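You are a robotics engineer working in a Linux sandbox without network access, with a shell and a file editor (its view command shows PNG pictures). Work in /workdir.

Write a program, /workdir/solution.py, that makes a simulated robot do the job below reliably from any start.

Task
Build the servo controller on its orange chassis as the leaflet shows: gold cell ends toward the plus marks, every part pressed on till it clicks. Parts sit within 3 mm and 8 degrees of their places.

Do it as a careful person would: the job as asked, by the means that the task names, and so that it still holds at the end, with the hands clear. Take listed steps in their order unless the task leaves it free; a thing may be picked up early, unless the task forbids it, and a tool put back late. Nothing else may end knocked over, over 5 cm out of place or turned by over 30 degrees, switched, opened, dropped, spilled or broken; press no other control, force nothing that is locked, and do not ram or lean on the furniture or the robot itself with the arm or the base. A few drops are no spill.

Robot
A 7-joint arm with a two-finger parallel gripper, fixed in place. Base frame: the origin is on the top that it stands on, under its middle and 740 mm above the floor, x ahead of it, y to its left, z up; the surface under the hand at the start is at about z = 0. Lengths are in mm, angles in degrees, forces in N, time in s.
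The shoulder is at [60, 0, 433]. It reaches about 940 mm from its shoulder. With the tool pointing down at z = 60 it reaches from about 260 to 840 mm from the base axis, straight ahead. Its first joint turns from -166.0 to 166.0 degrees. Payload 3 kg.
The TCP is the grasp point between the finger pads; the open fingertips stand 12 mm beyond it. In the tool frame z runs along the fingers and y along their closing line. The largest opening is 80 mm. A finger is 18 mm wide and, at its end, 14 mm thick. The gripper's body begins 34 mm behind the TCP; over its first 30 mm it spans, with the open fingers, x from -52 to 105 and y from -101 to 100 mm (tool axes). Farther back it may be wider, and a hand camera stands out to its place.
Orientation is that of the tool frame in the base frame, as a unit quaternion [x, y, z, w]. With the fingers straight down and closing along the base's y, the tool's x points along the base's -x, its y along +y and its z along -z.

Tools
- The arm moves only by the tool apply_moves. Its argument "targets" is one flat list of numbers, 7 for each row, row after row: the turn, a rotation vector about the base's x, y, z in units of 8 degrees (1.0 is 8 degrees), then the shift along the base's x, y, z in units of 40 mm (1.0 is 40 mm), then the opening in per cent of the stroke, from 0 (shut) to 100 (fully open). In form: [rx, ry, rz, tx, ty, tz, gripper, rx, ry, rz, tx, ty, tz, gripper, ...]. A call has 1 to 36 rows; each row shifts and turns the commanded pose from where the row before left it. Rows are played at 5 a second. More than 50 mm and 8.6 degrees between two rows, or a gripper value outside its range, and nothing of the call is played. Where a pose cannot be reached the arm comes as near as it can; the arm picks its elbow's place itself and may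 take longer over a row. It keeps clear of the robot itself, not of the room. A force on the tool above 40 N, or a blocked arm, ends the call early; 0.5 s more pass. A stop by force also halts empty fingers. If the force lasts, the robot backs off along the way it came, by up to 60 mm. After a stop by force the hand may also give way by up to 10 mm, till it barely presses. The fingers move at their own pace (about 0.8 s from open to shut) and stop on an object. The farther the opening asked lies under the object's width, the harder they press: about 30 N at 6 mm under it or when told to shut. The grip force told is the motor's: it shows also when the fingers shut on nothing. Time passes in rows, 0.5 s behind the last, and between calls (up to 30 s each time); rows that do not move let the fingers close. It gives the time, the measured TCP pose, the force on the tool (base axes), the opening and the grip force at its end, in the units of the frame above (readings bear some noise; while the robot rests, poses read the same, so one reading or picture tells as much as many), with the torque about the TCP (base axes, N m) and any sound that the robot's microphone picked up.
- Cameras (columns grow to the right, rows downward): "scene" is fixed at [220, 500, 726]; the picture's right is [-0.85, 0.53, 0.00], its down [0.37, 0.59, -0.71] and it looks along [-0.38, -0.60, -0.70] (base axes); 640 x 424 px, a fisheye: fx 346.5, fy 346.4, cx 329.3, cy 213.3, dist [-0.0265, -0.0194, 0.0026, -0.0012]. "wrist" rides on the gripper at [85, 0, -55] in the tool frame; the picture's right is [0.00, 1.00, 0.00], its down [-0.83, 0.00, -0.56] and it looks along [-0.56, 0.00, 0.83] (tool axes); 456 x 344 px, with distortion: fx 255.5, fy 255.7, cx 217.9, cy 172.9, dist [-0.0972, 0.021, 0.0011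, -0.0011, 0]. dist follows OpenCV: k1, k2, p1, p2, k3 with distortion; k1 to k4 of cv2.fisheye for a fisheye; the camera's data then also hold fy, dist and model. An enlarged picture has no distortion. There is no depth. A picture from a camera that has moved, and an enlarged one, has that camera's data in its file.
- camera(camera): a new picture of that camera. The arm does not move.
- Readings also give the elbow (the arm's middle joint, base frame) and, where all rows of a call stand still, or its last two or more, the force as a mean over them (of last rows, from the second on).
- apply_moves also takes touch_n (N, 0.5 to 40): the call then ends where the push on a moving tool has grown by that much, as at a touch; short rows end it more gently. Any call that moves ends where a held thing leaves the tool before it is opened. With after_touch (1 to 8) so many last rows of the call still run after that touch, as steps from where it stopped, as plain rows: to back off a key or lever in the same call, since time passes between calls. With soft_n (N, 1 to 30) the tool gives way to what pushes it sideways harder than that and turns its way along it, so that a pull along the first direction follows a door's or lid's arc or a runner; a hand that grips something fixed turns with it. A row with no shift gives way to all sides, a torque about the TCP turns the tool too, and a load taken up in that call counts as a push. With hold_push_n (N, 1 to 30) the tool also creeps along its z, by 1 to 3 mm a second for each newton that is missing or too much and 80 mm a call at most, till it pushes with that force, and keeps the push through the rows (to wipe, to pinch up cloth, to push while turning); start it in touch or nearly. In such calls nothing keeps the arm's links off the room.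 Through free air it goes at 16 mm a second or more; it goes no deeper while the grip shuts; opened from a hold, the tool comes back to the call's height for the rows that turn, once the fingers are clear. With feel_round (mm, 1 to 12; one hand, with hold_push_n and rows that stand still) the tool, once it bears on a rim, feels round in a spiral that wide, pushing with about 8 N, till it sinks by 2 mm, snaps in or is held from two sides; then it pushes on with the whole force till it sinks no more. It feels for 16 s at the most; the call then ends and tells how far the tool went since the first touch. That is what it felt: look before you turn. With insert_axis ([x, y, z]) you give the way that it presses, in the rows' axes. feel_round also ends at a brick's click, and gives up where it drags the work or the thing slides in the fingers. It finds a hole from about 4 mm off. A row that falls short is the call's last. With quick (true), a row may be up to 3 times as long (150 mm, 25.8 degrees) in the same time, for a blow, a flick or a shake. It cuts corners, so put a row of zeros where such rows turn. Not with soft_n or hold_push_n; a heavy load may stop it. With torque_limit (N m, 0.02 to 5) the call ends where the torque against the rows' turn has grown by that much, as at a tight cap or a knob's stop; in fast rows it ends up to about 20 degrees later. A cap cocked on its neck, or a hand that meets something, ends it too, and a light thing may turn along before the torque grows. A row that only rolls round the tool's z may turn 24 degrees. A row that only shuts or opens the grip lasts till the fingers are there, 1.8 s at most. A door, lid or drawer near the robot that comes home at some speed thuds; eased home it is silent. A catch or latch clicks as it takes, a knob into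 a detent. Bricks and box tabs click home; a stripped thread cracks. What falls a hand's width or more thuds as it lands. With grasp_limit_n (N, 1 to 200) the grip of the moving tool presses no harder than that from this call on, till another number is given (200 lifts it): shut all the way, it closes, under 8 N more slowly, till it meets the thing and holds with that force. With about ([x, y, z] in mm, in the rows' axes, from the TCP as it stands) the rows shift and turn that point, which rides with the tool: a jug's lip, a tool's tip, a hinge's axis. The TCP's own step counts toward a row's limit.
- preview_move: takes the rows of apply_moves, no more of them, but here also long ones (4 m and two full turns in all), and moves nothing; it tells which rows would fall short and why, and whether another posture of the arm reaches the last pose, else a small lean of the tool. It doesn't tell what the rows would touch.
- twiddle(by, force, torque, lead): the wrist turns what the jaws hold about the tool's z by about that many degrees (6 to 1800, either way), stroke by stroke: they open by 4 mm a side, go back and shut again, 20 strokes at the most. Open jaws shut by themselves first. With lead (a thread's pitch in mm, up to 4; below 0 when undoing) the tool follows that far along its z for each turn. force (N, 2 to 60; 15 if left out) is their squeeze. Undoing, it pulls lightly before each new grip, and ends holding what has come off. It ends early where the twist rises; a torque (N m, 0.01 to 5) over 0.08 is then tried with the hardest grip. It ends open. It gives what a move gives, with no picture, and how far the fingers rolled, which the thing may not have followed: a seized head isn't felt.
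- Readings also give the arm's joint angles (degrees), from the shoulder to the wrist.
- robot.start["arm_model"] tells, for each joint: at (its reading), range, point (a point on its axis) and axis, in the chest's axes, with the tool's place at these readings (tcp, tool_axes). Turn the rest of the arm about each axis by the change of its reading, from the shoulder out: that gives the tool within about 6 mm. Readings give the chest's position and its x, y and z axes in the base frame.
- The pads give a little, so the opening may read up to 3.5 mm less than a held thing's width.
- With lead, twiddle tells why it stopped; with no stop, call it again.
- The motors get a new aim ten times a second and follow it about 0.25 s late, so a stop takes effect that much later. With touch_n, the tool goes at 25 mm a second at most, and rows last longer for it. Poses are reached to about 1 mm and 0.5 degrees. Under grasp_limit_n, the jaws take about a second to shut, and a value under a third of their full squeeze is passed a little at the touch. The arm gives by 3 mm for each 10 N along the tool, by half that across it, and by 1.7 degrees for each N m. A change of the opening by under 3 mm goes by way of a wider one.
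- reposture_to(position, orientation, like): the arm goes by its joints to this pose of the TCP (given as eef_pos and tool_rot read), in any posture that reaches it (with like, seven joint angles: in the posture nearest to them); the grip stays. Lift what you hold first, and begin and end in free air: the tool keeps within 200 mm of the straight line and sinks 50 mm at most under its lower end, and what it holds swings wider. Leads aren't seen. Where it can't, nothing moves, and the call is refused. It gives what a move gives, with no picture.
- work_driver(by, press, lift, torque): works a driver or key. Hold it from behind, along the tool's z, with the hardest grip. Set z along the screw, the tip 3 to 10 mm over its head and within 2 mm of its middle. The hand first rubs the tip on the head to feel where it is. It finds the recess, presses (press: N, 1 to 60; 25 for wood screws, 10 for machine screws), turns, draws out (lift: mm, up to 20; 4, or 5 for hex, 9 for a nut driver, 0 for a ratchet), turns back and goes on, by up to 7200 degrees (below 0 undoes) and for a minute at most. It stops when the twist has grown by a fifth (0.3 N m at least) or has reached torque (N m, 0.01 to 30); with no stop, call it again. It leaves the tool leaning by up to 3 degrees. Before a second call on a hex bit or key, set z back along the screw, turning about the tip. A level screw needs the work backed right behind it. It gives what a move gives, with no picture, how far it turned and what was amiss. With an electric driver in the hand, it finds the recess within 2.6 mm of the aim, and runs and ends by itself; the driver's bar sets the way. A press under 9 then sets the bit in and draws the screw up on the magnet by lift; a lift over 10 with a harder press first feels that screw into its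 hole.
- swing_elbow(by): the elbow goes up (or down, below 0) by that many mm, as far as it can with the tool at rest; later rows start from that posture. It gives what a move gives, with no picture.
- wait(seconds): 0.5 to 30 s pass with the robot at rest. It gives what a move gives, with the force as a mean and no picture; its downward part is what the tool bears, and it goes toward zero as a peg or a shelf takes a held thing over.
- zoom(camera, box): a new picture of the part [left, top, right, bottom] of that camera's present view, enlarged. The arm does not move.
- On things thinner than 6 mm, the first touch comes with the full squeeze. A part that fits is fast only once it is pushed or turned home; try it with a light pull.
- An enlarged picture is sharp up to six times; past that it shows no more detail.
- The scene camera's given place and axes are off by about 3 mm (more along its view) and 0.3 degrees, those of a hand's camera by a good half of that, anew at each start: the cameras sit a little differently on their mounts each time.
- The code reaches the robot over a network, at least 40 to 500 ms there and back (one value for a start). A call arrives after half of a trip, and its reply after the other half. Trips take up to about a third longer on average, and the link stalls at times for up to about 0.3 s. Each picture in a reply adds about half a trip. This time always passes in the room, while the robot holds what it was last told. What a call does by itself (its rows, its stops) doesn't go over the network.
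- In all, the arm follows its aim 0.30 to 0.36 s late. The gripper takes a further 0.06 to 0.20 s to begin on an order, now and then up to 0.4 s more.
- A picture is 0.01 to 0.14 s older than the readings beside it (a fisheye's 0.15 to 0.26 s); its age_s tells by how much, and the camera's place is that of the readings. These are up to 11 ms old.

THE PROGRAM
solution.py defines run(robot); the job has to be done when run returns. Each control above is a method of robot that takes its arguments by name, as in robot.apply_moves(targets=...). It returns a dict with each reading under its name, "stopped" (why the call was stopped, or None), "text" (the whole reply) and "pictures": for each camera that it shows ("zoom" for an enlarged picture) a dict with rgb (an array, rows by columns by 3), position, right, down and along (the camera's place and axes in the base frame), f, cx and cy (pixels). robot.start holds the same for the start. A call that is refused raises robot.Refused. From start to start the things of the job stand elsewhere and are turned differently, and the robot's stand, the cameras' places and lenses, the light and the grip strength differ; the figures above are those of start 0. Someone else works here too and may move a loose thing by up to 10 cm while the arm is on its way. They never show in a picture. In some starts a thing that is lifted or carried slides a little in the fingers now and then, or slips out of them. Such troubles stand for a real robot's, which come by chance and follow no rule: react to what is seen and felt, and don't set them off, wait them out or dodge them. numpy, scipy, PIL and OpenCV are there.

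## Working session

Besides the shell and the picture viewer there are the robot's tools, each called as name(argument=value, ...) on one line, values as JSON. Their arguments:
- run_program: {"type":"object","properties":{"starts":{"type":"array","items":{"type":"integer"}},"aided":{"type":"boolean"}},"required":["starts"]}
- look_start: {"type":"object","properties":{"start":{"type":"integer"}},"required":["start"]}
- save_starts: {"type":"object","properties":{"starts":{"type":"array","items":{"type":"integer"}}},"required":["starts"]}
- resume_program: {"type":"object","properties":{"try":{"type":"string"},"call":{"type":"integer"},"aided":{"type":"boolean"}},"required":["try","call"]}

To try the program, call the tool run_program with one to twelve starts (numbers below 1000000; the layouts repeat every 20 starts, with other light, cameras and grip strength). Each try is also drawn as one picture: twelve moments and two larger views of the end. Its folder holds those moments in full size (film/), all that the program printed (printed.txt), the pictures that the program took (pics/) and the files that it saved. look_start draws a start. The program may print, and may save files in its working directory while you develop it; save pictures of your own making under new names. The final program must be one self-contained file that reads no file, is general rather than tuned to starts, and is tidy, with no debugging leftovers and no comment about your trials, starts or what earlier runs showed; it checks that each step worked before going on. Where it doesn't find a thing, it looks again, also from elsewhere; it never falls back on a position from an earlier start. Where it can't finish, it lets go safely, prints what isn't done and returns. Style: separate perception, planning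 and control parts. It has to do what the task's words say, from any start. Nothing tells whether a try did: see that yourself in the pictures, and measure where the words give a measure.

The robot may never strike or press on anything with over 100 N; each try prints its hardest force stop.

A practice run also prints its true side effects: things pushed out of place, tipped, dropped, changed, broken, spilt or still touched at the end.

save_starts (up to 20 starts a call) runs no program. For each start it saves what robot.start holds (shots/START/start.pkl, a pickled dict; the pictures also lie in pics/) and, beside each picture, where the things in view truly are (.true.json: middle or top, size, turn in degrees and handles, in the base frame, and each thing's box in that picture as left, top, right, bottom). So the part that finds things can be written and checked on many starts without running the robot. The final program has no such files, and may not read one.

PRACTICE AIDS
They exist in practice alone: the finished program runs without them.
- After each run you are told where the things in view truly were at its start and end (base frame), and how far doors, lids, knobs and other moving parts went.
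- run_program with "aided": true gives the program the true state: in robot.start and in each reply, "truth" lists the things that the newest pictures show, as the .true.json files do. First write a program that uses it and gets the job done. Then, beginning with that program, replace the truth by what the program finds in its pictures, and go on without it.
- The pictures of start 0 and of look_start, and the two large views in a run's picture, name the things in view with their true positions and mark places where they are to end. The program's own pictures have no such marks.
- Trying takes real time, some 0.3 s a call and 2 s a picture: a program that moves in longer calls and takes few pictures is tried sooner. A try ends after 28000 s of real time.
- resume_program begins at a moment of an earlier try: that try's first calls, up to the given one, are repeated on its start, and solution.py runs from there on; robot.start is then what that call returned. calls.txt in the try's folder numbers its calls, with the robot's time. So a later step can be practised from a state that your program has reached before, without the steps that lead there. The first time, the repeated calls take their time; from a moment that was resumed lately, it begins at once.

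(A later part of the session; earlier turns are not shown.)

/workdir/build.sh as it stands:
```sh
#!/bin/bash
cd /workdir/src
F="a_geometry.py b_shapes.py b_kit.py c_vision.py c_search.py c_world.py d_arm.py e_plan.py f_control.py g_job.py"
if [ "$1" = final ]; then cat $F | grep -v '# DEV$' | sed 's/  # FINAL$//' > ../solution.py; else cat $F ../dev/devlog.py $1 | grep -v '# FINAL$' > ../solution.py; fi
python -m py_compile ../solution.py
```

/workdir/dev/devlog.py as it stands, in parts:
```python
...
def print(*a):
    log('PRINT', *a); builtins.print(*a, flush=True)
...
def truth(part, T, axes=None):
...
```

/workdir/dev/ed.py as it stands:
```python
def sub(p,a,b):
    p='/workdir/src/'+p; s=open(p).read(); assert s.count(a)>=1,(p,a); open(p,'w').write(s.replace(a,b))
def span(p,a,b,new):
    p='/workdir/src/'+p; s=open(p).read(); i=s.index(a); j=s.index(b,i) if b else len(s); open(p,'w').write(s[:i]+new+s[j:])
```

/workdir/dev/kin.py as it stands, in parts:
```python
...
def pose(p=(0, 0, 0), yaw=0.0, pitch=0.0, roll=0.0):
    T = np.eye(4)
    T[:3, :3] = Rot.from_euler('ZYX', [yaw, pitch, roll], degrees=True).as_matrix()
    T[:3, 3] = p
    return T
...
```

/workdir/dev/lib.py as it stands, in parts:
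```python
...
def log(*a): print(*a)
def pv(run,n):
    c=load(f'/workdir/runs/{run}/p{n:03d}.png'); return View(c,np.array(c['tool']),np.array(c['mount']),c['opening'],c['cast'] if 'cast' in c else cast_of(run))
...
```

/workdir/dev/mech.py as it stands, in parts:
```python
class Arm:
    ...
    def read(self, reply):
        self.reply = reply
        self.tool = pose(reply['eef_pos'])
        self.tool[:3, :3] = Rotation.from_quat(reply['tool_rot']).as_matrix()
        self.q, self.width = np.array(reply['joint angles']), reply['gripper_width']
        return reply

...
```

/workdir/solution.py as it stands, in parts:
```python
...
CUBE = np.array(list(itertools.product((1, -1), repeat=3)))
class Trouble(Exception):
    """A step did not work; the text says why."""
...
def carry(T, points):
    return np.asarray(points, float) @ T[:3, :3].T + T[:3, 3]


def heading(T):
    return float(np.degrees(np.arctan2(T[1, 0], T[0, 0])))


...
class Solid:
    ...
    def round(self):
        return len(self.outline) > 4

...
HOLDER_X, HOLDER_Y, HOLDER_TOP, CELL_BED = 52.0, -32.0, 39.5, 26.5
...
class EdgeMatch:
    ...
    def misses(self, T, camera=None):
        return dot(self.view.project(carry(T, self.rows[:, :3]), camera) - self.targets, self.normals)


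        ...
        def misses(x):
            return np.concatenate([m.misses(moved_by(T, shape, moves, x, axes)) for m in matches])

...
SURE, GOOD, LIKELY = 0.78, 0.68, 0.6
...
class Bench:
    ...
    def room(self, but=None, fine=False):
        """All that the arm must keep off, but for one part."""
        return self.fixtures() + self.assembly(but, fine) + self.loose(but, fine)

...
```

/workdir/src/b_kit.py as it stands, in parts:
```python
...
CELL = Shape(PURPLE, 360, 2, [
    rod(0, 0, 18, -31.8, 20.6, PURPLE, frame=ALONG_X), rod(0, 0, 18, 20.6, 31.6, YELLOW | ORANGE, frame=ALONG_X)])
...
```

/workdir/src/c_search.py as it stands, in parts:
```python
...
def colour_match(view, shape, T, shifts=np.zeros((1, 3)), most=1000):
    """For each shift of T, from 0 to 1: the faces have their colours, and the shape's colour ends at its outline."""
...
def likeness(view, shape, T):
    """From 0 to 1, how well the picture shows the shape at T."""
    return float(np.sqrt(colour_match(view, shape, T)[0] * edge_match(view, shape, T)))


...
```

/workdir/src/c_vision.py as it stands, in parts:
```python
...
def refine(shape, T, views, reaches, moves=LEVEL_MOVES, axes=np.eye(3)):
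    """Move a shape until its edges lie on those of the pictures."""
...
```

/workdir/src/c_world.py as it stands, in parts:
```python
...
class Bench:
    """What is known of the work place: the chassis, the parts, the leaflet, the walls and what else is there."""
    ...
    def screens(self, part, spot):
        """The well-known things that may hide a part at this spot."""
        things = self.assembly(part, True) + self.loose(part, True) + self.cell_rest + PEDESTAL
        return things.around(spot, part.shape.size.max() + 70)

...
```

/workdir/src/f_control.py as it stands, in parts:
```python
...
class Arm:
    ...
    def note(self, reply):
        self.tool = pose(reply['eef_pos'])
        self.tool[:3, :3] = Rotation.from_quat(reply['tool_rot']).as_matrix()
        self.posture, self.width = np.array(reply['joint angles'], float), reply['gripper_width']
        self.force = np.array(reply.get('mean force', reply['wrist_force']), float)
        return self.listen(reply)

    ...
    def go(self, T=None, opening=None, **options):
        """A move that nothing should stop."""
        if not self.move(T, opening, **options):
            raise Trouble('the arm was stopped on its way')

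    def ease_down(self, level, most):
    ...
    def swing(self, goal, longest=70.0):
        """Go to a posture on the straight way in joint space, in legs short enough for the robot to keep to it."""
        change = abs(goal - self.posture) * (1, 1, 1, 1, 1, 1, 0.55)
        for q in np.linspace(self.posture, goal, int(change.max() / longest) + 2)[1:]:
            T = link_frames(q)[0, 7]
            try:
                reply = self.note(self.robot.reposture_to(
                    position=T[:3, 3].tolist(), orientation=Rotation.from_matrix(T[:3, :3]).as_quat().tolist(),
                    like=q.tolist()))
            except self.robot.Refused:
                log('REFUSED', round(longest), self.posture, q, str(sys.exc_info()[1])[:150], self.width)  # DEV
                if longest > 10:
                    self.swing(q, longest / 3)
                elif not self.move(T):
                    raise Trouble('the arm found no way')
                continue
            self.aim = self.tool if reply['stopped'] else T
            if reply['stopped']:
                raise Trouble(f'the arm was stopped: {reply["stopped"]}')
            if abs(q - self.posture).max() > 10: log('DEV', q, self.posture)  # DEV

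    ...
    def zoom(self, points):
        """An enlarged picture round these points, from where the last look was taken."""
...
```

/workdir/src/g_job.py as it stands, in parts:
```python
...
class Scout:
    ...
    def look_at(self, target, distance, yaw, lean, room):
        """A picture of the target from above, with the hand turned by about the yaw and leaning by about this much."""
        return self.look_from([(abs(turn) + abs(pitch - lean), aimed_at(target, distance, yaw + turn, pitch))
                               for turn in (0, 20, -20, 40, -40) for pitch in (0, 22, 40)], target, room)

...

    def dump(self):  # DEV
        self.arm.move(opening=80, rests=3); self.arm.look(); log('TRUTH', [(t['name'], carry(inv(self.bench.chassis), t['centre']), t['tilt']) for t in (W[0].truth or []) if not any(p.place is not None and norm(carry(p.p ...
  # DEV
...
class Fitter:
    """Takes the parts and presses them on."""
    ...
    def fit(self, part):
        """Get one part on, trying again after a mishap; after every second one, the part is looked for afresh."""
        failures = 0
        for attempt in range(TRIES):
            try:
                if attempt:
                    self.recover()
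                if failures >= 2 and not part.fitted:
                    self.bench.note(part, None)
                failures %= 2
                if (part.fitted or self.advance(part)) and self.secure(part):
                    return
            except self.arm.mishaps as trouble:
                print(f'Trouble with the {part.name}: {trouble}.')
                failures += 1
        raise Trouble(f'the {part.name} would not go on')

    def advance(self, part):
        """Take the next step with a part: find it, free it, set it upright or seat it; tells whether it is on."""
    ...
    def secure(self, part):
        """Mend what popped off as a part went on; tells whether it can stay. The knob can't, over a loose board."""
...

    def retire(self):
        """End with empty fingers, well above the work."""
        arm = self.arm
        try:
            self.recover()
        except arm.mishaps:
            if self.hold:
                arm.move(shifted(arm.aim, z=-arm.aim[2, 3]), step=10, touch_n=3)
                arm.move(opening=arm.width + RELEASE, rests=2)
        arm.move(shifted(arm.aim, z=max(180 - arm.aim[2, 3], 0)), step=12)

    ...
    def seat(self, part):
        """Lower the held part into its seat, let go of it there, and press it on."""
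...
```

```bash
cd /workdir; for d in runs/0[3-6]*; do n=$(ls $d/*.pkl 2>/dev/null | wc -l); m=$(ls $d/p*.png 2>/dev/null| wc -l); [ $n -gt 0 ] && echo -n "$(basename $d):$n/$m "; done; echo; ls -la runs/062_start136/*.pkl
```

```text
034_start40:12/130 034_start41:12/154 034_start43:12/128 034_start44:6/279 035_start42:12/146 035_start45:12/149 035_start46:2/116 035_start47:12/158 035_start48:12/141 035_start49:7/100 035_start50:8/248 035_start51:12/128 038_start52:2/66 039_start52:130/1420 040_start53:8/116 040_start54:7/123 040_start55:6/212 040_start56:11/259 040_start57:7/196 040_start58:8/151 040_start59:5/129 041_start55:4/150 041_start57:12/140 041_start60:6/137 041_start61:6/221 041_start62:13/271 041_start63:2/133 041_start64:30/347 041_start65:8/158 042_start62:8/141 042_start64:8/176 042_start66:5/147 042_start67:4/186 042_start68:7/162 042_start69:4/142 043_start70:6/159 043_start71:4/142 043_start72:6/153 043_start73:9/185 043_start74:6/132 043_start75:108/991 043_start76:8/190 043_start77:13/152 043_start78:6/152 043_start79:5/134 044_start80:7/173 044_start81:3/173 044_start82:10/217 044_start83:4/156 044_start84:9/151 044_start85:8/153 044_start86:12/133 044_start87:4/195 044_start88:81/1008 044_start89:6/161 045_start75:6/214 045_start88:10/201 045_start90:7/163 045_start91:3/140 045_start92:5/161 045_start93:9/177 051_start84:210/116 059_start94:7/169 059_start95:4/167 059_start96:10/199 059_start97:13/170 059_start98:4/142 059_start99:4/135 060_start100:5/137 060_start101:1/148 060_start102:5/185 060_start103:1/140 060_start104:6/140 060_start105:5/175 060_start106:2/149 060_start107:3/195 060_start108:8/194 060_start109:5/131 060_start110:6/150 060_start111:4/167 061_start112:5/160 061_start113:7/137 061_start114:6/194 061_start115:4/146 061_start116:10/181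 061_start117:12/147 061_start118:19/327 061_start119:8/201 061_start120:6/171 061_start121:5/207 061_start122:44/471 061_start123:1/147 062_start124:7/143 062_start125:7/162 062_start126:15/174 062_start127:3/160 062_start128:6/155 062_start129:3/137 062_start130:5/149 062_start131:3/134 062_start132:4/184 062_start133:6/125 062_start134:6/125 062_start136:6/183 
-rw-r--r-- 1 agent agent   116801 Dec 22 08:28 runs/062_start136/bench.pkl
-rw-r--r-- 1 agent agent 22573010 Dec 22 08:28 runs/062_start136/c111.pkl
-rw-r--r-- 1 agent agent 22573896 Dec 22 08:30 runs/062_start136/c161.pkl
-rw-r--r-- 1 agent agent 22574713 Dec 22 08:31 runs/062_start136/c212.pkl
-rw-r--r-- 1 agent agent 22576390 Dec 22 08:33 runs/062_start136/c280.pkl
-rw-r--r-- 1 agent agent   124163 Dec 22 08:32 runs/062_start136/i109.pkl
```

```bash
cd /workdir/dev; export OMP_NUM_THREADS=1 PYTHONPATH=.:$PYTHONPATH; head -4 ../runs/062_start136/log.txt | cut -c1-200; cat > t70.py <<'E'
from lib import *
import os
def checks():
  for f in sorted(glob.glob('/workdir/runs/*/log.txt')):
    run=f.split('/')[-2]; txt=open(f).read()
    m=re.search(r'\[(\d+)\] CHECK (.*)',txt); c=re.search(r'chassis \[(.*?)\] (\S+)',txt)
    if not m or not c or not all(os.path.exists(f'/workdir/runs/{run}/p{int(m[1]):03d}.{e}') for e in ('png','json')): continue
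    b=Bench((0,0),(0,0,0)); b.chassis=pose([float(x) for x in c[1].split()],float(c[2]))
    pl=[eval(l,{'array':np.array}) for l in re.findall(r'plus (\{.*\})',txt)]
    for p,d in zip(b.parts[7:9],pl):
        if np.median(d[-1])>np.median(d[1]): p.seat=p.seat@pose(yaw=180)
    for p in b.parts[:9]: p.place=b.chassis@p.seat; p.fitted=True
    yield run,b,pv(run,int(m[1]))
if __name__=='__main__':
  rows=[]
  for run,b,v in checks():
    r=[];c=[];rev=[]
    for p in b.parts[:9]:
        v.screens=b.screens(p,p.place[:3,3])
        T=refine(p.shape,p.place,[v],(1.5,1.5,1,0.6))
        r.append(likeness(v,p.shape,T)); c.append(colour_match(v,p.shape,p.place)[0])
        if p.shape is CELL: rev.append(colour_match(v,p.shape,p.place@pose(yaw=180))[0])
    rows.append(r+c+rev)
    print(run[:3],run[9:],np.array(r),np.array(c[6:]),np.array(rev))
  rows=np.array(rows); print(rows.min(0)); print(np.median(rows,0)); print(rows.max(0))
E
python t70.py 2>&1 | tail -72 | cut -c1-170
```

```text
[14] chassis [270.1  50.1   0.1] -89.6307698496035 [-3.  -0.9  1.5] [ 0.2 -0.  -0.1] 8 [0.83, 0.83, 0.87, 0.78, 0.87, 0.67, 0.69, 0.74]
[14] plus {1: array([53., 86., 61., 76., 61., 36., 50., 91.]), -1: array([ 8.,  5.,  5.,  7.,  5., 52., 46., 11.])}
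[14] plus {1: array([63., 79., 57., 81., 50., 88., 63., 48.]), -1: array([ 4.,  5.,  6.,  6.,  6., 26.,  9., 19.])}
[86] found main board 0.63 [401.1 367.7] 4 T[ 1.9 -0.7  0.5] yaw -1.0 tilt 0
043 70 [0.56 0.62 0.74 0.93 0.78 0.77 0.69 0.74 0.81] [0.73 0.96 1.  ] [0.36 0.4 ]
043 71 [0.59 0.67 0.63 0.91 0.78 0.79 0.69 0.76 0.8 ] [0.72 0.94 1.  ] [0.38 0.39]
043 72 [0.59 0.77 0.71 0.86 0.78 0.82 0.75 0.82 0.82] [0.78 0.99 1.  ] [0.38 0.41]
043 73 [0.58 0.76 0.7  0.88 0.77 0.8  0.78 0.8  0.78] [0.76 0.95 1.  ] [0.4  0.39]
043 74 [0.54 0.6  0.53 0.92 0.88 0.82 0.72 0.75 0.81] [0.79 0.95 0.99] [0.4  0.37]
043 76 [0.53 0.72 0.69 0.74 0.71 0.65 0.69 0.79 0.75] [0.75 0.91 0.99] [0.4  0.37]
043 77 [0.54 0.65 0.77 0.93 0.78 0.78 0.74 0.76 0.8 ] [0.78 0.99 1.  ] [0.4  0.41]
043 78 [0.61 0.75 0.62 0.79 0.88 0.72 0.77 0.78 0.74] [0.82 0.99 1.  ] [0.5 0.5]
043 79 [0.55 0.66 0.72 0.93 0.77 0.78 0.72 0.8  0.79] [0.79 0.99 0.95] [0.37 0.39]
044 80 [0.53 0.53 0.73 0.82 0.75 0.67 0.61 0.74 0.77] [0.63 0.96 0.93] [0.4 0.4]
044 81 [0.57 0.52 0.6  0.92 0.8  0.8  0.79 0.81 0.82] [0.79 0.99 1.  ] [0.4  0.39]
044 82 [0.58 0.76 0.55 0.94 0.79 0.77 0.79 0.8  0.82] [0.77 1.   1.  ] [0.38 0.4 ]
044 83 [0.53 0.64 0.54 0.74 0.76 0.71 0.71 0.71 0.76] [0.78 0.86 0.95] [0.35 0.42]
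044 84 [0.51 0.57 0.72 0.91 0.73 0.71 0.42 0.72 0.76] [0.25 0.87 0.96] [0.39 0.4 ]
044 85 [0.48 0.54 0.72 0.8  0.8  0.73 0.6  0.72 0.74] [0.63 0.89 1.  ] [0.37 0.46]
044 86 [0.57 0.66 0.68 0.93 0.9  0.87 0.74 0.8  0.82] [0.78 0.95 1.  ] [0.39 0.37]
044 87 [0.58 0.79 0.62 0.83 0.76 0.68 0.74 0.81 0.76] [0.78 1.   1.  ] [0.4  0.38]
044 89 [0.54 0.66 0.75 0.91 0.75 0.76 0.69 0.78 0.76] [0.75 0.86 0.97] [0.39 0.36]
045 75 [0.55 0.68 0.73 0.75 0.74 0.71 0.72 0.79 0.8 ] [0.79 0.92 0.99] [0.4  0.39]
045 88 [0.56 0.61 0.74 0.88 0.74 0.7  0.69 0.74 0.77] [0.72 0.94 0.99] [0.4  0.37]
045 90 [0.51 0.58 0.73 0.81 0.72 0.65 0.6  0.73 0.77] [0.61 0.94 0.97] [0.39 0.4 ]
045 91 [0.61 0.76 0.5  0.84 0.89 0.72 0.85 0.82 0.82] [0.82 0.97 1.  ] [0.5 0.5]
045 92 [0.56 0.74 0.6  0.82 0.76 0.72 0.72 0.7  0.75] [0.76 0.87 1.  ] [0.39 0.41]
045 93 [0.59 0.64 0.54 0.94 0.77 0.79 0.75 0.75 0.8 ] [0.79 0.92 1.  ] [0.39 0.37]
059 94 [0.57 0.63 0.66 0.94 0.79 0.82 0.76 0.76 0.83] [0.77 0.93 0.99] [0.39 0.37]
059 95 [0.61 0.75 0.72 0.79 0.75 0.68 0.74 0.8  0.78] [0.77 0.99 0.99] [0.43 0.4 ]
059 96 [0.56 0.62 0.55 0.92 0.75 0.71 0.72 0.77 0.77] [0.68 0.87 1.  ] [0.39 0.38]
059 97 [0.52 0.66 0.72 0.82 0.74 0.73 0.66 0.74 0.78] [0.78 0.93 0.93] [0.4  0.39]
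059 98 [0.61 0.71 0.65 0.93 0.89 0.88 0.77 0.79 0.84] [0.79 0.88 0.85] [0.39 0.39]
059 99 [0.57 0.67 0.69 0.89 0.77 0.78 0.73 0.76 0.77] [0.76 0.92 1.  ] [0.4 0.4]
060 100 [0.56 0.57 0.7  0.91 0.75 0.76 0.71 0.76 0.81] [0.73 0.99 1.  ] [0.38 0.41]
060 101 [0.57 0.61 0.52 0.92 0.78 0.72 0.73 0.81 0.82] [0.76 0.91 0.93] [0.4  0.37]
060 102 [0.53 0.59 0.73 0.85 0.78 0.71 0.7  0.75 0.77] [0.75 0.87 0.84] [0.4  0.39]
060 103 [0.55 0.62 0.72 0.92 0.76 0.77 0.69 0.77 0.82] [0.73 0.88 1.  ] [0.4  0.41]
060 104 [0.57 0.54 0.53 0.95 0.83 0.78 0.64 0.79 0.82] [0.54 0.99 0.96] [0.37 0.39]
060 105 [0.58 0.79 0.68 0.83 0.75 0.79 0.76 0.71 0.79] [0.79 0.91 0.87] [0.38 0.39]
060 106 [0.47 0.53 0.72 0.81 0.73 0.71 0.64 0.75 0.76] [0.75 1.   0.99] [0.37 0.4 ]
060 107 [0.54 0.78 0.59 0.81 0.76 0.69 0.76 0.8  0.76] [0.79 1.   0.96] [0.37 0.4 ]
060 108 [0.59 0.61 0.71 0.92 0.79 0.83 0.71 0.78 0.78] [0.73 0.88 0.82] [0.39 0.39]
060 109 [0.57 0.66 0.54 0.95 0.87 0.89 0.75 0.8  0.8 ] [0.79 1.   0.95] [0.37 0.38]
060 110 [0.57 0.6  0.51 0.92 0.84 0.73 0.69 0.76 0.72] [0.71 0.95 0.92] [0.39 0.39]
060 111 [0.55 0.67 0.65 0.71 0.76 0.76 0.87 0.81 0.78] [1. 1. 1.] [0.5  0.47]
061 112 [0.56 0.66 0.59 0.96 0.9  0.9  0.8  0.81 0.81] [0.79 1.   1.  ] [0.37 0.4 ]
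061 113 [0.56 0.6  0.63 0.88 0.76 0.71 0.65 0.78 0.77] [0.72 0.99 0.99] [0.4  0.41]
061 114 [0.51 0.58 0.73 0.85 0.74 0.74 0.67 0.7  0.76] [0.71 0.89 0.88] [0.38 0.39]
061 115 [0.55 0.68 0.54 0.83 0.76 0.68 0.7  0.78 0.76] [0.76 0.99 1.  ] [0.38 0.43]
061 117 [0.56 0.67 0.61 0.87 0.74 0.68 0.66 0.78 0.78] [0.79 1.   1.  ] [0.4  0.37]
061 118 [0.56 0.71 0.47 0.81 0.84 0.7  0.84 0.78 0.74] [0.8 1.  1. ] [0.5 0.5]
061 119 [0.55 0.65 0.75 0.94 0.76 0.78 0.7  0.75 0.78] [0.73 1.   1.  ] [0.4  0.38]
061 120 [0.48 0.47 0.65 0.8  0.74 0.61 0.48 0.73 0.75] [0.42 1.   1.  ] [0.4  0.39]
061 121 [0.52 0.47 0.68 0.89 0.75 0.67 0.59 0.77 0.75] [0.79 0.93 1.  ] [0.38 0.41]
061 122 [0.55 0.61 0.71 0.9  0.79 0.74 0.67 0.78 0.79] [0.68 0.96 1.  ] [0.38 0.38]
061 123 [0.57 0.62 0.55 0.94 0.77 0.83 0.74 0.78 0.8 ] [0.77 0.89 1.  ] [0.39 0.39]
062 124 [0.57 0.58 0.52 0.92 0.83 0.78 0.4  0.78 0.81] [0.2  1.   0.92] [0.37 0.39]
062 125 [0.59 0.73 0.54 0.81 0.76 0.76 0.76 0.8  0.79] [0.81 0.99 1.  ] [0.37 0.42]
062 126 [0.55 0.63 0.61 0.89 0.75 0.78 0.68 0.77 0.78] [0.76 0.92 0.93] [0.4 0.4]
062 127 [0.55 0.72 0.64 0.89 0.79 0.68 0.75 0.83 0.8 ] [0.75 1.   1.  ] [0.37 0.42]
062 128 [0.57 0.53 0.62 0.96 0.77 0.78 0.44 0.75 0.81] [0.24 0.94 1.  ] [0.35 0.38]
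062 129 [0.55 0.64 0.75 0.89 0.74 0.73 0.67 0.72 0.76] [0.72 0.96 0.99] [0.39 0.41]
062 130 [0.51 0.56 0.74 0.83 0.73 0.71 0.57 0.78 0.75] [0.51 1.   0.97] [0.39 0.38]
062 131 [0.59 0.71 0.63 0.82 0.87 0.73 0.85 0.79 0.77] [0.8  0.97 1.  ] [0.5 0.5]
062 132 [0.58 0.76 0.57 0.86 0.87 0.83 0.77 0.82 0.75] [0.76 1.   1.  ] [0.4  0.37]
062 133 [0.56 0.66 0.54 0.91 0.79 0.8  0.7  0.79 0.81] [0.76 0.95 1.  ] [0.4  0.39]
062 134 [0.56 0.58 0.64 0.97 0.9  0.83 0.76 0.84 0.81] [0.77 1.   0.99] [0.37 0.4 ]
062 136 [0.51 0.6  0.7  0.82 0.71 0.63 0.61 0.7  0.75] [0.66 0.93 0.98] [0.39 0.37]
[0.47 0.47 0.47 0.71 0.71 0.61 0.4  0.7  0.72 0.47 0.31 0.41 0.65 0.63 0.59 0.2  0.86 0.82 0.35 0.36]
[0.56 0.64 0.65 0.89 0.77 0.74 0.71 0.78 0.78 0.51 0.57 0.52 0.98 0.74 0.72 0.76 0.96 1.   0.39 0.39]
[0.61 0.79 0.77 0.97 0.9  0.9  0.87 0.84 0.84 0.63 0.85 0.81 1.   0.96 1.   1.   1.   1.   0.5  0.5 ]
```

```bash
cd /workdir; cp -r src src_bak11; cd dev; export PYTHONPATH=.:$PYTHONPATH; python - <<'E'
from ed import *
sub('g_job.py','''    def dump(self):  # DEV
''','''    def misses(self, part):
        """Whether pictures of the chassis, from several sides, all fail to show a fitted part's colours in place."""
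        bench, yaw, scores = self.bench, heading(self.arm.tool) + 180, []
        plate = carry(bench.chassis, CUBE * (100, 60, 5) + (0, 0, HOLDER_TOP - 5))
        for turn in (0, 120, 240):
            if max(scores, default=0) < LIKELY and self.look_at(plate.mean(0), 300, yaw + turn, 0, bench.room()):
                view = self.arm.zoom(plate)
                view.screens = bench.screens(part, part.place[:3, 3])
                scores.append(colour_match(view, part.shape, part.place)[0])
        log('  seen', part.name, np.round(scores, 2).tolist(), truth(part, part.place))  # DEV
        return max(scores, default=1) < LIKELY

    def dump(self):  # DEV
''')
sub('g_job.py','''                if (part.fitted or self.advance(part)) and self.secure(part):
                    return
''','''                if (part.fitted or self.advance(part)) and self.secure(part):
                    return self.check_polarity(part)
''')
sub('g_job.py','''    def retire(self):
''','''    def check_polarity(self, part):
        """See that a cell lies in its holder with its gold end toward the plus mark, before the hood hides it."""
        if part.shape is CELL and self.scout.misses(part):
            part.fitted = False
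            self.bench.note(part, None)
            raise Trouble('it is not seen the right way round in its holder')

    def retire(self):
''')
sub('f_control.py','''        self.force = np.array(reply.get('mean force', reply['wrist_force']), float)
''','''        self.force, self.stop = np.array(reply.get('mean force', reply['wrist_force']), float), reply.get('stopped')
''')
sub('f_control.py','''            raise Trouble('the arm was stopped on its way')
''','''            raise Trouble(f'the arm was stopped: {self.stop}' if self.stop else 'the arm fell short')
''')
sub('f_control.py','''                reply = self.note(self.robot.reposture_to(
''','''                self.note(self.robot.reposture_to(
''')
sub('f_control.py','''            self.aim = self.tool if reply['stopped'] else T
            if reply['stopped']:
                raise Trouble(f'the arm was stopped: {reply["stopped"]}')
''','''            self.aim = self.tool if self.stop else T
            if self.stop:
                raise Trouble(f'the arm was stopped: {self.stop}')
''')
E
cat > flip.py <<'E'
_seat_plain, _check_plain, FLIPPED = Fitter.seat, Fitter.check_polarity, {}
def _seat_flipped(self, part):
    if part.name == 'first cell' and not FLIPPED:
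        FLIPPED['seat'] = part.seat
        part.seat = part.seat @ pose(yaw=180)
        log('FLIPPING')
        try:
            return _seat_plain(self, part)
        finally:
            part.seat = FLIPPED['seat']
            if part.fitted: part.place = self.bench.chassis @ part.seat
    return _seat_plain(self, part)
Fitter.seat = _seat_flipped
E
cd ..; ./build.sh final; awk 'length>120 {print FNR": "length}' solution.py; ./build.sh ../dev/flip.py
```

```text
(no output)
```

run_program(starts=[142,153,154], aided=true)

```text
start 142: the program ran to its end; ended at 1051 s after 724 calls; force stops 0; side effects: none; picture: runs/065_start142/film.png
truly, at the start (base frame, mm): main board middle [416.0, 228.0, 26.0], turned -88.0 degrees; display module middle [407.0, -95.0, 9.0], turned -50.0 degrees; driver module middle [365.0, 110.0, 11.0], turned -164.0 degrees; fuse middle [416.0, 32.0, 10.0], turned -106.0 degrees; lithium cell middle [289.0, -206.0, 9.0], turned -83.0 degrees; lithium cell middle [143.0, -351.0, 9.0], turned 71.0 degrees; controller hood middle [379.0, -408.0, 29.0], turned -120.0 degrees; knob middle [371.0, -171.0, 9.0], turned -163.0 degrees; forearm link middle [397.0, 590.0, 113.0], turned to 25.0 degrees (shut -30.0, open 45.0); counterweight middle [365.0, 425.0, 7.0], turned -90.0 degrees; lower arm link middle [322.0, 590.0, 132.0], turned to 25.0 degrees (shut -20.0, open 40.0); joint servo middle [282.0, 380.0, 16.0], turned 96.0 degrees; joint servo middle [278.0, 445.0, 16.0], turned -84.0 degrees; arm turret middle [279.0, 591.0, 53.0], turned to -90.0 degrees (shut -135.0, open 45.0); pin stand middle [195.0, 435.0, 11.0], turned -90.0 degrees
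truly, at the end (base frame, mm): main board middle [294.0, -50.0, 49.0], turned -90.0 degrees; display module middle [294.0, 10.0, 42.0], turned 90.0 degrees; driver module middle [294.0, -21.0, 43.0], turned -90.0 degrees; relay middle [294.0, -47.0, 44.0], turned -90.0 degrees; fuse middle [294.0, -69.0, 43.0], turned -90.0 degrees; terminal block middle [294.0, -91.0, 43.0], turned -90.0 degrees; controller hood middle [270.0, -50.0, 52.0], turned -90.0 degrees; knob middle [294.0, -117.0, 74.0], turned 104.0 degrees; cell rest middle [195.0, -230.0, 7.0], turned -90.0 degrees; servo controller leaflet middle [596.0, -77.0, 133.0], turned -90.0 degrees
truly, parts that move: forearm link turns from -30 (shut) to 45 (open) degrees: 25 at the start, 25 to 25 on the way, 25 at the end; lower arm link turns from -20 (shut) to 40 (open) degrees: 25 at the start, 25 to 25 on the way, 25 at the end; arm turret turns from -135 (shut) to 45 (open) degrees: -90 at the start, -90 to -90 on the way, -90 at the end
Trouble with the first cell: there is no clear way for the arm.
The servo controller is built.

start 153: the program ran to its end; ended at 1396 s after 879 calls; force stops 0; side effects: none; picture: runs/065_start153/film.png
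truly, at the start (base frame, mm): main board middle [410.0, 362.0, 26.0], turned -104.0 degrees; display module middle [313.0, 414.0, 9.0], turned 41.0 degrees; driver module middle [361.0, 180.0, 11.0], turned 172.0 degrees; relay middle [231.0, 325.0, 11.0], turned -140.0 degrees; fuse middle [40.0, 319.0, 10.0], turned 98.0 degrees; terminal block middle [117.0, 302.0, 10.0], turned -169.0 degrees; buzzer middle [289.0, 465.0, 9.0], turned 53.0 degrees; lithium cell middle [450.0, 81.0, 9.0], turned -103.0 degrees; lithium cell middle [397.0, 112.0, 9.0], turned -87.0 degrees; controller hood middle [356.0, -136.0, 29.0], turned -96.0 degrees; knob middle [243.0, -106.0, 9.0], turned 39.0 degrees; servo controller leaflet middle [592.0, 109.0, 133.0], turned -92.0 degrees
truly, at the end (base frame, mm): main board middle [294.0, 150.0, 49.0], turned -90.0 degrees; display module middle [294.0, 210.0, 42.0], turned 90.0 degrees; driver module middle [294.0, 179.0, 43.0], turned 90.0 degrees; relay middle [294.0, 153.0, 44.0], turned 90.0 degrees; fuse middle [294.0, 131.0, 43.0], turned 90.0 degrees; terminal block middle [294.0, 109.0, 43.0], turned 90.0 degrees; controller hood middle [270.0, 150.0, 52.0], turned -90.0 degrees; knob middle [294.0, 83.0, 74.0], turned -6.0 degrees; cell rest middle [195.0, -30.0, 7.0], turned -90.0 degrees; servo controller leaflet middle [592.0, 109.0, 133.0], turned -92.0 degrees
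Trouble with the first cell: it is not seen the right way round in its holder.
The servo controller is built.

start 154: the program ran to its end; ended at 1310 s after 796 calls; force stops 0; side effects: none; picture: runs/065_start154/film.png
truly, at the start (base frame, mm): main board middle [341.0, 471.0, 26.0], turned 94.0 degrees; display module middle [170.0, 320.0, 9.0], turned 102.0 degrees; driver module middle [447.0, 138.0, 11.0], turned 62.0 degrees; relay middle [338.0, 347.0, 11.0], turned 29.0 degrees; fuse middle [430.0, 192.0, 10.0], turned -81.0 degrees; terminal block middle [290.0, 288.0, 10.0], turned 7.0 degrees; buzzer middle [373.0, 276.0, 9.0], turned -168.0 degrees; lithium cell middle [313.0, -231.0, 9.0], turned 90.0 degrees; lithium cell middle [472.0, -177.0, 9.0], turned -41.0 degrees; controller hood middle [365.0, -33.0, 29.0], turned -175.0 degrees; knob middle [337.0, -163.0, 9.0], turned -5.0 degrees; servo controller leaflet middle [592.0, 146.0, 133.0], turned -92.0 degrees; cell rest middle [195.0, -30.0, 7.0], turned -90.0 degrees
truly, at the end (base frame, mm): main board middle [294.0, 150.0, 49.0], turned -90.0 degrees; display module middle [294.0, 210.0, 42.0], turned 90.0 degrees; driver module middle [294.0, 179.0, 43.0], turned 90.0 degrees; relay middle [294.0, 153.0, 44.0], turned 90.0 degrees; fuse middle [294.0, 131.0, 43.0], turned 90.0 degrees; terminal block middle [294.0, 109.0, 43.0], turned 90.0 degrees; controller hood middle [270.0, 150.0, 52.0], turned -90.0 degrees; knob middle [294.0, 83.0, 74.0], turned -60.0 degrees; cell rest middle [195.0, -30.0, 7.0], turned -90.0 degrees; servo controller leaflet middle [592.0, 146.0, 133.0], turned -92.0 degrees
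truly, parts that move: forearm link turns from -30 (shut) to 45 (open) degrees: 25 at the start, 25 to 25 on the way, 25 at the end; lower arm link turns from -20 (shut) to 40 (open) degrees: 25 at the start, 25 to 25 on the way, 25 at the end
Could not look at [260. 152.]: there is no clear way for the arm
The buzzer is not where it was.
Trouble with the first cell: there is no clear way for the arm.
The servo controller is built.
```

```bash
cd /workdir; for s in 142 153 154; do echo "## $s"; awk '/== first cell/{f=1} /== knob/{f=0} f' runs/065_start$s/log.txt | grep -vE " z \[|force before|REFUSED" | cut -c1-200; done
```

```text
## 142
[133] == first cell  cpu 42 call 469
[135]  hover 0.86 13 33 [ -34.   31.  -19.  144. -122.  -12.  -27.] T[-0.8 -0.5 -0.1] yaw -0.9 tilt 0
[139]   shut 17.2 [ 0.   0.  -0.5] [-0.4  0.3 -0. ] [0. 0. 0.] 0.75 T[1.  0.2 0.1] yaw -0.2 tilt 0 in tool [-0.2 -0.  13.6] -0.0
[139]  park at [ 235.9 -352. ] lean 0
[139]     call 489 None stopped in row 10: the force on the tool changed by as much as was asked; the commanded pose now lie [ 0.  -0.6  0.4]
[141]  hover 0.88 45 80 [ -98.   29.   23.  148.  -41.   13. -105.] T[-2.  1. -0.] yaw -0.2 tilt 0
[145]   shut 64.2 [ 0.4 -0.3  0.4] [0.2 0.  0. ] [-0.  -0.1  0. ] 0.77 T[-0.2  0.3  0.1] yaw -0.7 tilt 0 in tool [ 0.6  0.1 21.8] 90.0
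[145] FLIPPING
[145] PRINT Trouble with the first cell: there is no clear way for the arm.
[145]  park at [ 236.  -351.9] lean 5
[145]     call 512 None stopped in row 10: the force on the tool changed by as much as was asked; the commanded pose now lie [0.5 0.1 0.5]
[147]  hover 0.96 36 80 [-85.  28.  14. 157.  -8. -11. -44.] T[-1.  0. -0.] yaw -0.7 tilt 0
[151]   shut 64.3 [-1.3 -0.2 -0.8] [-0.   0.1  0. ] [ 0.  -0.  -0.1] 0.77 T[-0.   0.3  0.1] yaw -0.3 tilt 0 in tool [ 0.4  0.1 21. ] 90.0
[151]  seat 24 [-24.  24.  39. 161. 126. -16.  67.] centred by [0.  0.7 0. ]
[151]   in    [-0.9 -0.8 -6.5] [0.  0.7 0.4]
[151]     call 554 None stopped in row 11: the force on the tool changed by as much as was asked; the commanded pose now lie [-0.1 -0.5  0. ]
[151]     call 563 snap None [0.2 0.2 5.8]
[151]   press first cell [0.9 0.3 0.4] [0.2 0.2 5.8] 1
[153]   seen first cell [0.89] T[ 0.  -0.  -0.1] yaw -0.1 tilt 3
[153] == second cell  cpu 54 call 567
[155]  hover 0.94 32 80 [ -64.   25.   -1.  150.   80.    4. -126.] T[-1.   1.  -0.1] yaw 0.4 tilt 0
[159]   shut 63.7 [-0.6 -0.4  0. ] [-0.3  0.1  0. ] [ 0. -0. -0.] 0.79 T[-0.   0.2  0.1] yaw -0.1 tilt 0 in tool [ 0.5  0.1 21.2] 90.0
[159]  seat 15 [-28.  20.  14. 158. 140. -10.  25.] centred by [-0.   0.7  0. ]
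[159]   in    [-0.6 -0.7 -6.6] [-0.1 -2.4 -0.4]
[159]     call 606 None stopped in row 11: the force on the tool changed by as much as was asked; the commanded pose now lie [-1.1  0.  -0.7]
[159]     call 615 snap None [1.  1.  5.4]
[159]   press second cell [ 0.5  0.2 -0.2] [1.  1.  5.4] 1
[161]   seen second cell [1.0] T[-0.2 -0.  -1.1] yaw -0.1 tilt 0
[161] == hood  cpu 56 call 619
[163] CHECK (-0.1 -0.1  0.4) ( 0.1 -0.1  0.3) (-0.  -0.1 -0.5) (-0.1 -0.1  0.1) (-0.1 -0.1  0.1) (-0.2  0.2 -0.1) (-0.1  0.1 -0.5) ( 0.  -0.  -0.1) (-0.2 -0.  -1.1)
[165]  hover 0.83 51 29 [ -52.   32.   -6.  122.   34.   40. -145.] T[-1.5 -0.  -0.1] yaw 0.1 tilt 0
[169]   shut 14.0 [-0.3 -0.5  0.1] [0.5 0.1 0. ] [-0. -0.  0.] 0.56 T[-0.3 -0.2  0.2] yaw 0.2 tilt 0 in tool [14.7 -5.  55.3] -0.0
[169]  seat 27 [-85.  32.  58. 153. 153. -21.  87.] centred by [-0.  0.  0.]
[169]   in    [-1.  -0.2 -1.4] [0.7 0.2 1. ]
[169]     call 672 snap None [0.1 0.4 4. ]
[169]   press hood [-0.3 -0.4  0.3] [0.1 0.4 4. ] 1
## 153
[126] == first cell  cpu 41 call 473
[128]  hover 0.97 52 80 [-16.  28.  19. 146. -34.  14.  48.] T[-1.2 -1.3 -0. ] yaw 0.2 tilt 0
[132]   shut 64.1 [ 0.1 -0.5  0.1] [-0.2  0.2 -0. ] [-0.   0.   0.1] 0.72 T[-0.3 -0.3  0. ] yaw -0.6 tilt 0 in tool [-0.1 -0.1 21.3] -90.0
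[132] FLIPPING
[132]  seat 15 [  42.   16.   -8.  160. -110.    1.  -36.] centred by [-0.  -0.7  0. ]
[132]   in    [ 1.1  0.7 -5.8] [ 0.6  1.1 -1.3]
[132]     call 513 None stopped in row 10: the force on the tool changed by as much as was asked; the commanded pose now lie [-0.7 -0.5 -0.3]
[132]     call 521 snap None [-0.3 -3.   5.7]
[132]   press first cell [-0.3 -0.3  0.2] [-0.3 -3.   5.7] 1
[138]   seen first cell [0.41, 0.45, 0.46] T[ 0.1 -0.2 -0. ] yaw 179.9 tilt 0
[138] PRINT Trouble with the first cell: it is not seen the right way round in its holder.
[139]   seek first cell [(0.98, array([239., 197.,  29.])), (0.6, array([238., 202.,  30.]))]
[147]   inspect 0.82 [237.5 201.7  37.3] tilt 72 T[ 0.5  0.3 -0.3] yaw 0.1 tilt 0 cpu 56
[149]  hover 0.8 102 26 [ 51.  38.  14. 129. -29.  72.   1.] T[ 0.5  0.3 -0.3] yaw 0.1 tilt 0
[153]   shut 17.0 [0.3 0.4 0. ] [ 0.2 -0.1  0. ] [ 0.  0. -0.] 0.85 T[-0.6 -0.1 -0.6] yaw 0.3 tilt 0 in tool [-6.2  0.  23.2] -180.0
[153]     call 565 pop None [-1.3 -1.2 -0.5]
[153]  park at [164.1 392. ] lean 53
[153]     call 570 None stopped in row 10: the force on the tool changed by as much as was asked; the commanded pose now lie [ 0.   0.2 -0.1]
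[153]   press main board [-0.4 -0.4  0.8] [-1.   0.4  9.8] 0
[153]   press display module [0.1 0.2 0.1] [-0.5  0.1  5.7] 0
[153]   press driver module [ 0.5 -0.1  0.2] [-0.2  0.6  6.8] 0
[153]   press relay [ 0.1 -0.1  0.4] [-0.   0.   9.7] 0
[153]   press fuse [ 0.1 -0.4  0.4] [-3.1  1.2  6.9] 0
[153]   press terminal block [ 0.3 -0.  -0. ] [-0.3  0.4  6.8] 0
[153]   press buzzer [0.2 0.5 0.2] [-0.3  0.2  9.7] 0
[153]   press main board [-0.2  0.2  0.8] [0.  0.1 9.6] 0
[155]  hover 0.88 33 80 [ 98.  28. -14. 147.  47.   8. 100.] T[ 0.  1. -0.] yaw 0.3 tilt 0
[159]   shut 64.1 [ 0.5 -0.4  0.4] [ 0.2 -0.3  0. ] [-0.  0. -0.] 0.7 T[0.4 0.3 0. ] yaw 0.3 tilt 0 in tool [ 0.1  0.1 22.2] 90.0
[159]  seat 12 [ 36.  22.  25. 151. 131. -12. 107.] centred by [0.  0.7 0. ]
[159]   in    [-0.1 -0.4 -6.4] [-0.4 -1.1  0.2]
[159]     call 710 None stopped in row 11: the force on the tool changed by as much as was asked; the commanded pose now lie [-0.4 -0.3  1.2]
[159]     call 718 snap None [0.1 1.5 5.6]
[159]   press first cell [0.1 0.6 0.6] [0.1 1.5 5.6] 1
[161]   seen first cell [0.89] T[ 0.1 -0.2 -0. ] yaw -0.1 tilt 0
[161] == second cell  cpu 113 call 724
[163]  hover 0.95 42 80 [  13.   24.   -2.  157.  -32.   -2. -140.] T[-0.3 -0.8 -0. ] yaw -0.3 tilt 0
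[167]   shut 64.0 [-0.3 -1.1 -0.1] [-0.2  0.2 -0. ] [-0. -0. -0.] 0.77 T[ 0.3 -0.1  0. ] yaw -0.5 tilt 0 in tool [ 0.2  0.1 20.3] 90.0
[167]  seat 20 [  18.   17.   -4.  162. -141.   -2.  -26.] centred by [0.  0.7 0. ]
[167]   in    [ 0.  -0.5 -6.6] [ 0.1 -2.4 -0.1]
[167]     call 764 None stopped in row 10: the force on the tool changed by as much as was asked; the commanded pose now lie [ 0.2  0.2 -0.6]
[167]     call 773 snap None [-0.6 -0.3  5.7]
[167]   press second cell [ 0.4  0.2 -0.3] [-0.6 -0.3  5.7] 1
[169]   seen second cell [0.98] T[-0.  -0.2 -1. ] yaw -0.1 tilt 0
[169] == hood  cpu 115 call 778
[171] CHECK ( 0.  -0.2  0.5) ( 0.1 -0.2  0.3) ( 0.1 -0.2 -0.4) ( 0.  -0.2  0.1) ( 0.  -0.2  0.1) (-0.   0.1 -0. ) ( 0.  -0.1 -0.4) ( 0.1 -0.2 -0. ) (-0.  -0.2 -1. )
[173]  hover 0.89 28 29 [  -8.   28.  -25.  139. -142.  -19. -151.] T[-0.9 -0.3 -0. ] yaw -0.2 tilt 0
[177]   shut 13.6 [0.8 0.1 0.9] [ 0.2  0.2 -0. ] [0.  0.  0.1] 0.81 T[-0.4  0.2  0.1] yaw -0.1 tilt 0 in tool [-0.1  5.  55.4] -180.0
[177]  seat 8 [  55.   17.  -28.  152. -148.  -15.  -92.] centred by [-0.  0. -0.]
[177]   in    [-0.1 -0.3 -2.9] [0.1 0.1 1.3]
[177]     call 829 snap None [ 0.5 -0.8  4.4]
[177]   press hood [0.2 0.1 0.4] [ 0.5 -0.8  4.4] 1
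## 154
[162] == first cell  cpu 93 call 567
[164]  hover 0.96 24 80 [ -5.  30. -12. 141.  34.  11.  83.] T[ 0.8 -0.3  0. ] yaw 0.6 tilt 0
[168]   shut 64.4 [ 0.4 -0.4 -0.6] [-0.3  0.2 -0. ] [0. 0. 0.] 0.81 T[-0.3 -0.2 -0. ] yaw -0.2 tilt 0 in tool [-0.1  0.1 20.3] 90.0
[168] FLIPPING
[168] PRINT Trouble with the first cell: there is no clear way for the arm.
[168]  park at [ 428.  -256.1] lean 0
[168]     call 588 None stopped in row 10: the force on the tool changed by as much as was asked; the commanded pose now lie [0.1 0.1 0. ]
[170]  hover 0.88 21 80 [-10.  31. -18. 140.  44.  14.  93.] T[ 0. -0. -0.] yaw -0.2 tilt 0
[174]   shut 64.3 [-0.2  0.1  0. ] [ 0.4 -0.  -0. ] [0.1 0.  0. ] 0.78 T[-0.5 -0.1 -0. ] yaw -0.4 tilt 0 in tool [ 0.4  0.1 20.3] 90.0
[174]  seat 18 [ 39.  22.  23. 152. 129. -11. 110.] centred by [0.  0.7 0. ]
[174]   in    [-0.3 -0.1 -7. ] [ 0.2 -0.1  0.4]
[174]     call 630 None stopped in row 11: the force on the tool changed by as much as was asked; the commanded pose now lie [0.1 0.  0.8]
[174]     call 638 snap None [0.5 0.3 5.5]
[174]   press first cell [0.4 0.4 0.6] [0.5 0.3 5.5] 1
[176]   seen first cell [0.92] T[-0.1 -0.1  0. ] yaw 0.1 tilt 1
[176] == second cell  cpu 97 call 644
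[178]  hover 0.96 46 80 [   4.   30.  -29.  152.   83.   14. -104.] T[-0.5  1.1  0. ] yaw 0.4 tilt 0
[182]   shut 64.3 [-0.5  0.1  0.4] [-0.  -0.4 -0. ] [0.  0.  0.1] 0.83 T[ 0.1  0.7 -0. ] yaw 0.4 tilt 0 in tool [-0.2  0.1 20.6] 90.0
[182]  seat 18 [ 36.  17.   7. 161. 144.  -3.  78.] centred by [0.  0.7 0. ]
[182]   in    [ 0.3 -0.5 -6. ] [ 0.4 -2.5 -0.6]
[182]     call 684 None stopped in row 11: the force on the tool changed by as much as was asked; the commanded pose now lie [ 0.2 -0.2  0. ]
[182]     call 693 snap None [0.1 0.3 5.5]
[182]   press second cell [ 0.1 -0.1  0. ] [0.1 0.3 5.5] 1
[184]   seen second cell [0.91] T[ 0.1 -0.1  0. ] yaw 0.1 tilt 0
[184] == hood  cpu 98 call 699
[186] CHECK (-0.   0.1  0.5) (-0.1  0.1  0.4) (-0.1  0.1 -0.4) (-0.   0.1  0.2) (0.  0.1 0.2) (0.1 0.4 0. ) (-0.  -0.  -0.4) (-0.1 -0.1  0. ) ( 0.1 -0.1  0. )
[188]  hover 0.85 25 29 [  19.   27.  -35.  145. -127.  -19.  -69.] T[-0.2 -0.1  0. ] yaw 0.3 tilt 0
[192]   shut 13.6 [-0.3  0.9 -0.6] [-0.1 -0.6  0. ] [-0.  -0.  -0.2] 0.86 T[ 0.5  0.3 -0. ] yaw 0.3 tilt 0 in tool [ 0.5  5.  54. ] 180.0
[192]  seat 5 [  56.   18.  -29.  153. -145.  -15.  -96.] centred by [0. 0. 0.]
[192]   in    [-0.1 -0.2 -2.9] [0.  0.4 1.5]
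[192]     call 750 snap None [ 0.1 -0.7  3.8]
[192]   press hood [ 0.2 -0.3  0.4] [ 0.1 -0.7  3.8] 1
```

```bash
cd /workdir; ./build.sh final; cp solution.py final_v3.py; awk 'length>120' solution.py | wc -l; grep -nE "# DEV|FINAL|truth|pickle|keep\(|[^.]open\(" solution.py; python -m pyflakes solution.py 2>&1 | head; diff final_v2.py final_v3.py
```

```text
0
python3.13: No module named pyflakes
1547c1547
<         self.force = np.array(reply.get('mean force', reply['wrist_force']), float)
---
>         self.force, self.stop = np.array(reply.get('mean force', reply['wrist_force']), float), reply.get('stopped')
1580c1580
<             raise Trouble('the arm was stopped on its way')
---
>             raise Trouble(f'the arm was stopped: {self.stop}' if self.stop else 'the arm fell short')
1600c1600
<                 reply = self.note(self.robot.reposture_to(
---
>                 self.note(self.robot.reposture_to(
1609,1611c1609,1611
<             self.aim = self.tool if reply['stopped'] else T
<             if reply['stopped']:
<                 raise Trouble(f'the arm was stopped: {reply["stopped"]}')
---
>             self.aim = self.tool if self.stop else T
>             if self.stop:
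>                 raise Trouble(f'the arm was stopped: {self.stop}')
1750a1751,1761
>     def misses(self, part):
>         """Whether pictures of the chassis, from several sides, all fail to show a fitted part's colours in place."""
>         bench, yaw, scores = self.bench, heading(self.arm.tool) + 180, []
>         plate = carry(bench.chassis, CUBE * (100, 60, 5) + (0, 0, HOLDER_TOP - 5))
>         for turn in (0, 120, 240):
>             if max(scores, default=0) < LIKELY and self.look_at(plate.mean(0), 300, yaw + turn, 0, bench.room()):
>                 view = self.arm.zoom(plate)
>                 view.screens = bench.screens(part, part.place[:3, 3])
>                 scores.append(colour_match(view, part.shape, part.place)[0])
>         return max(scores, default=1) < LIKELY
> 
1825c1836
<                     return
---
>                     return self.check_polarity(part)
1856a1868,1874
> 
>     def check_polarity(self, part):
>         """See that a cell lies in its holder with its gold end toward the plus mark, before the hood hides it."""
>         if part.shape is CELL and self.scout.misses(part):
>             part.fitted = False
>             self.bench.note(part, None)
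>             raise Trouble('it is not seen the right way round in its holder')
```

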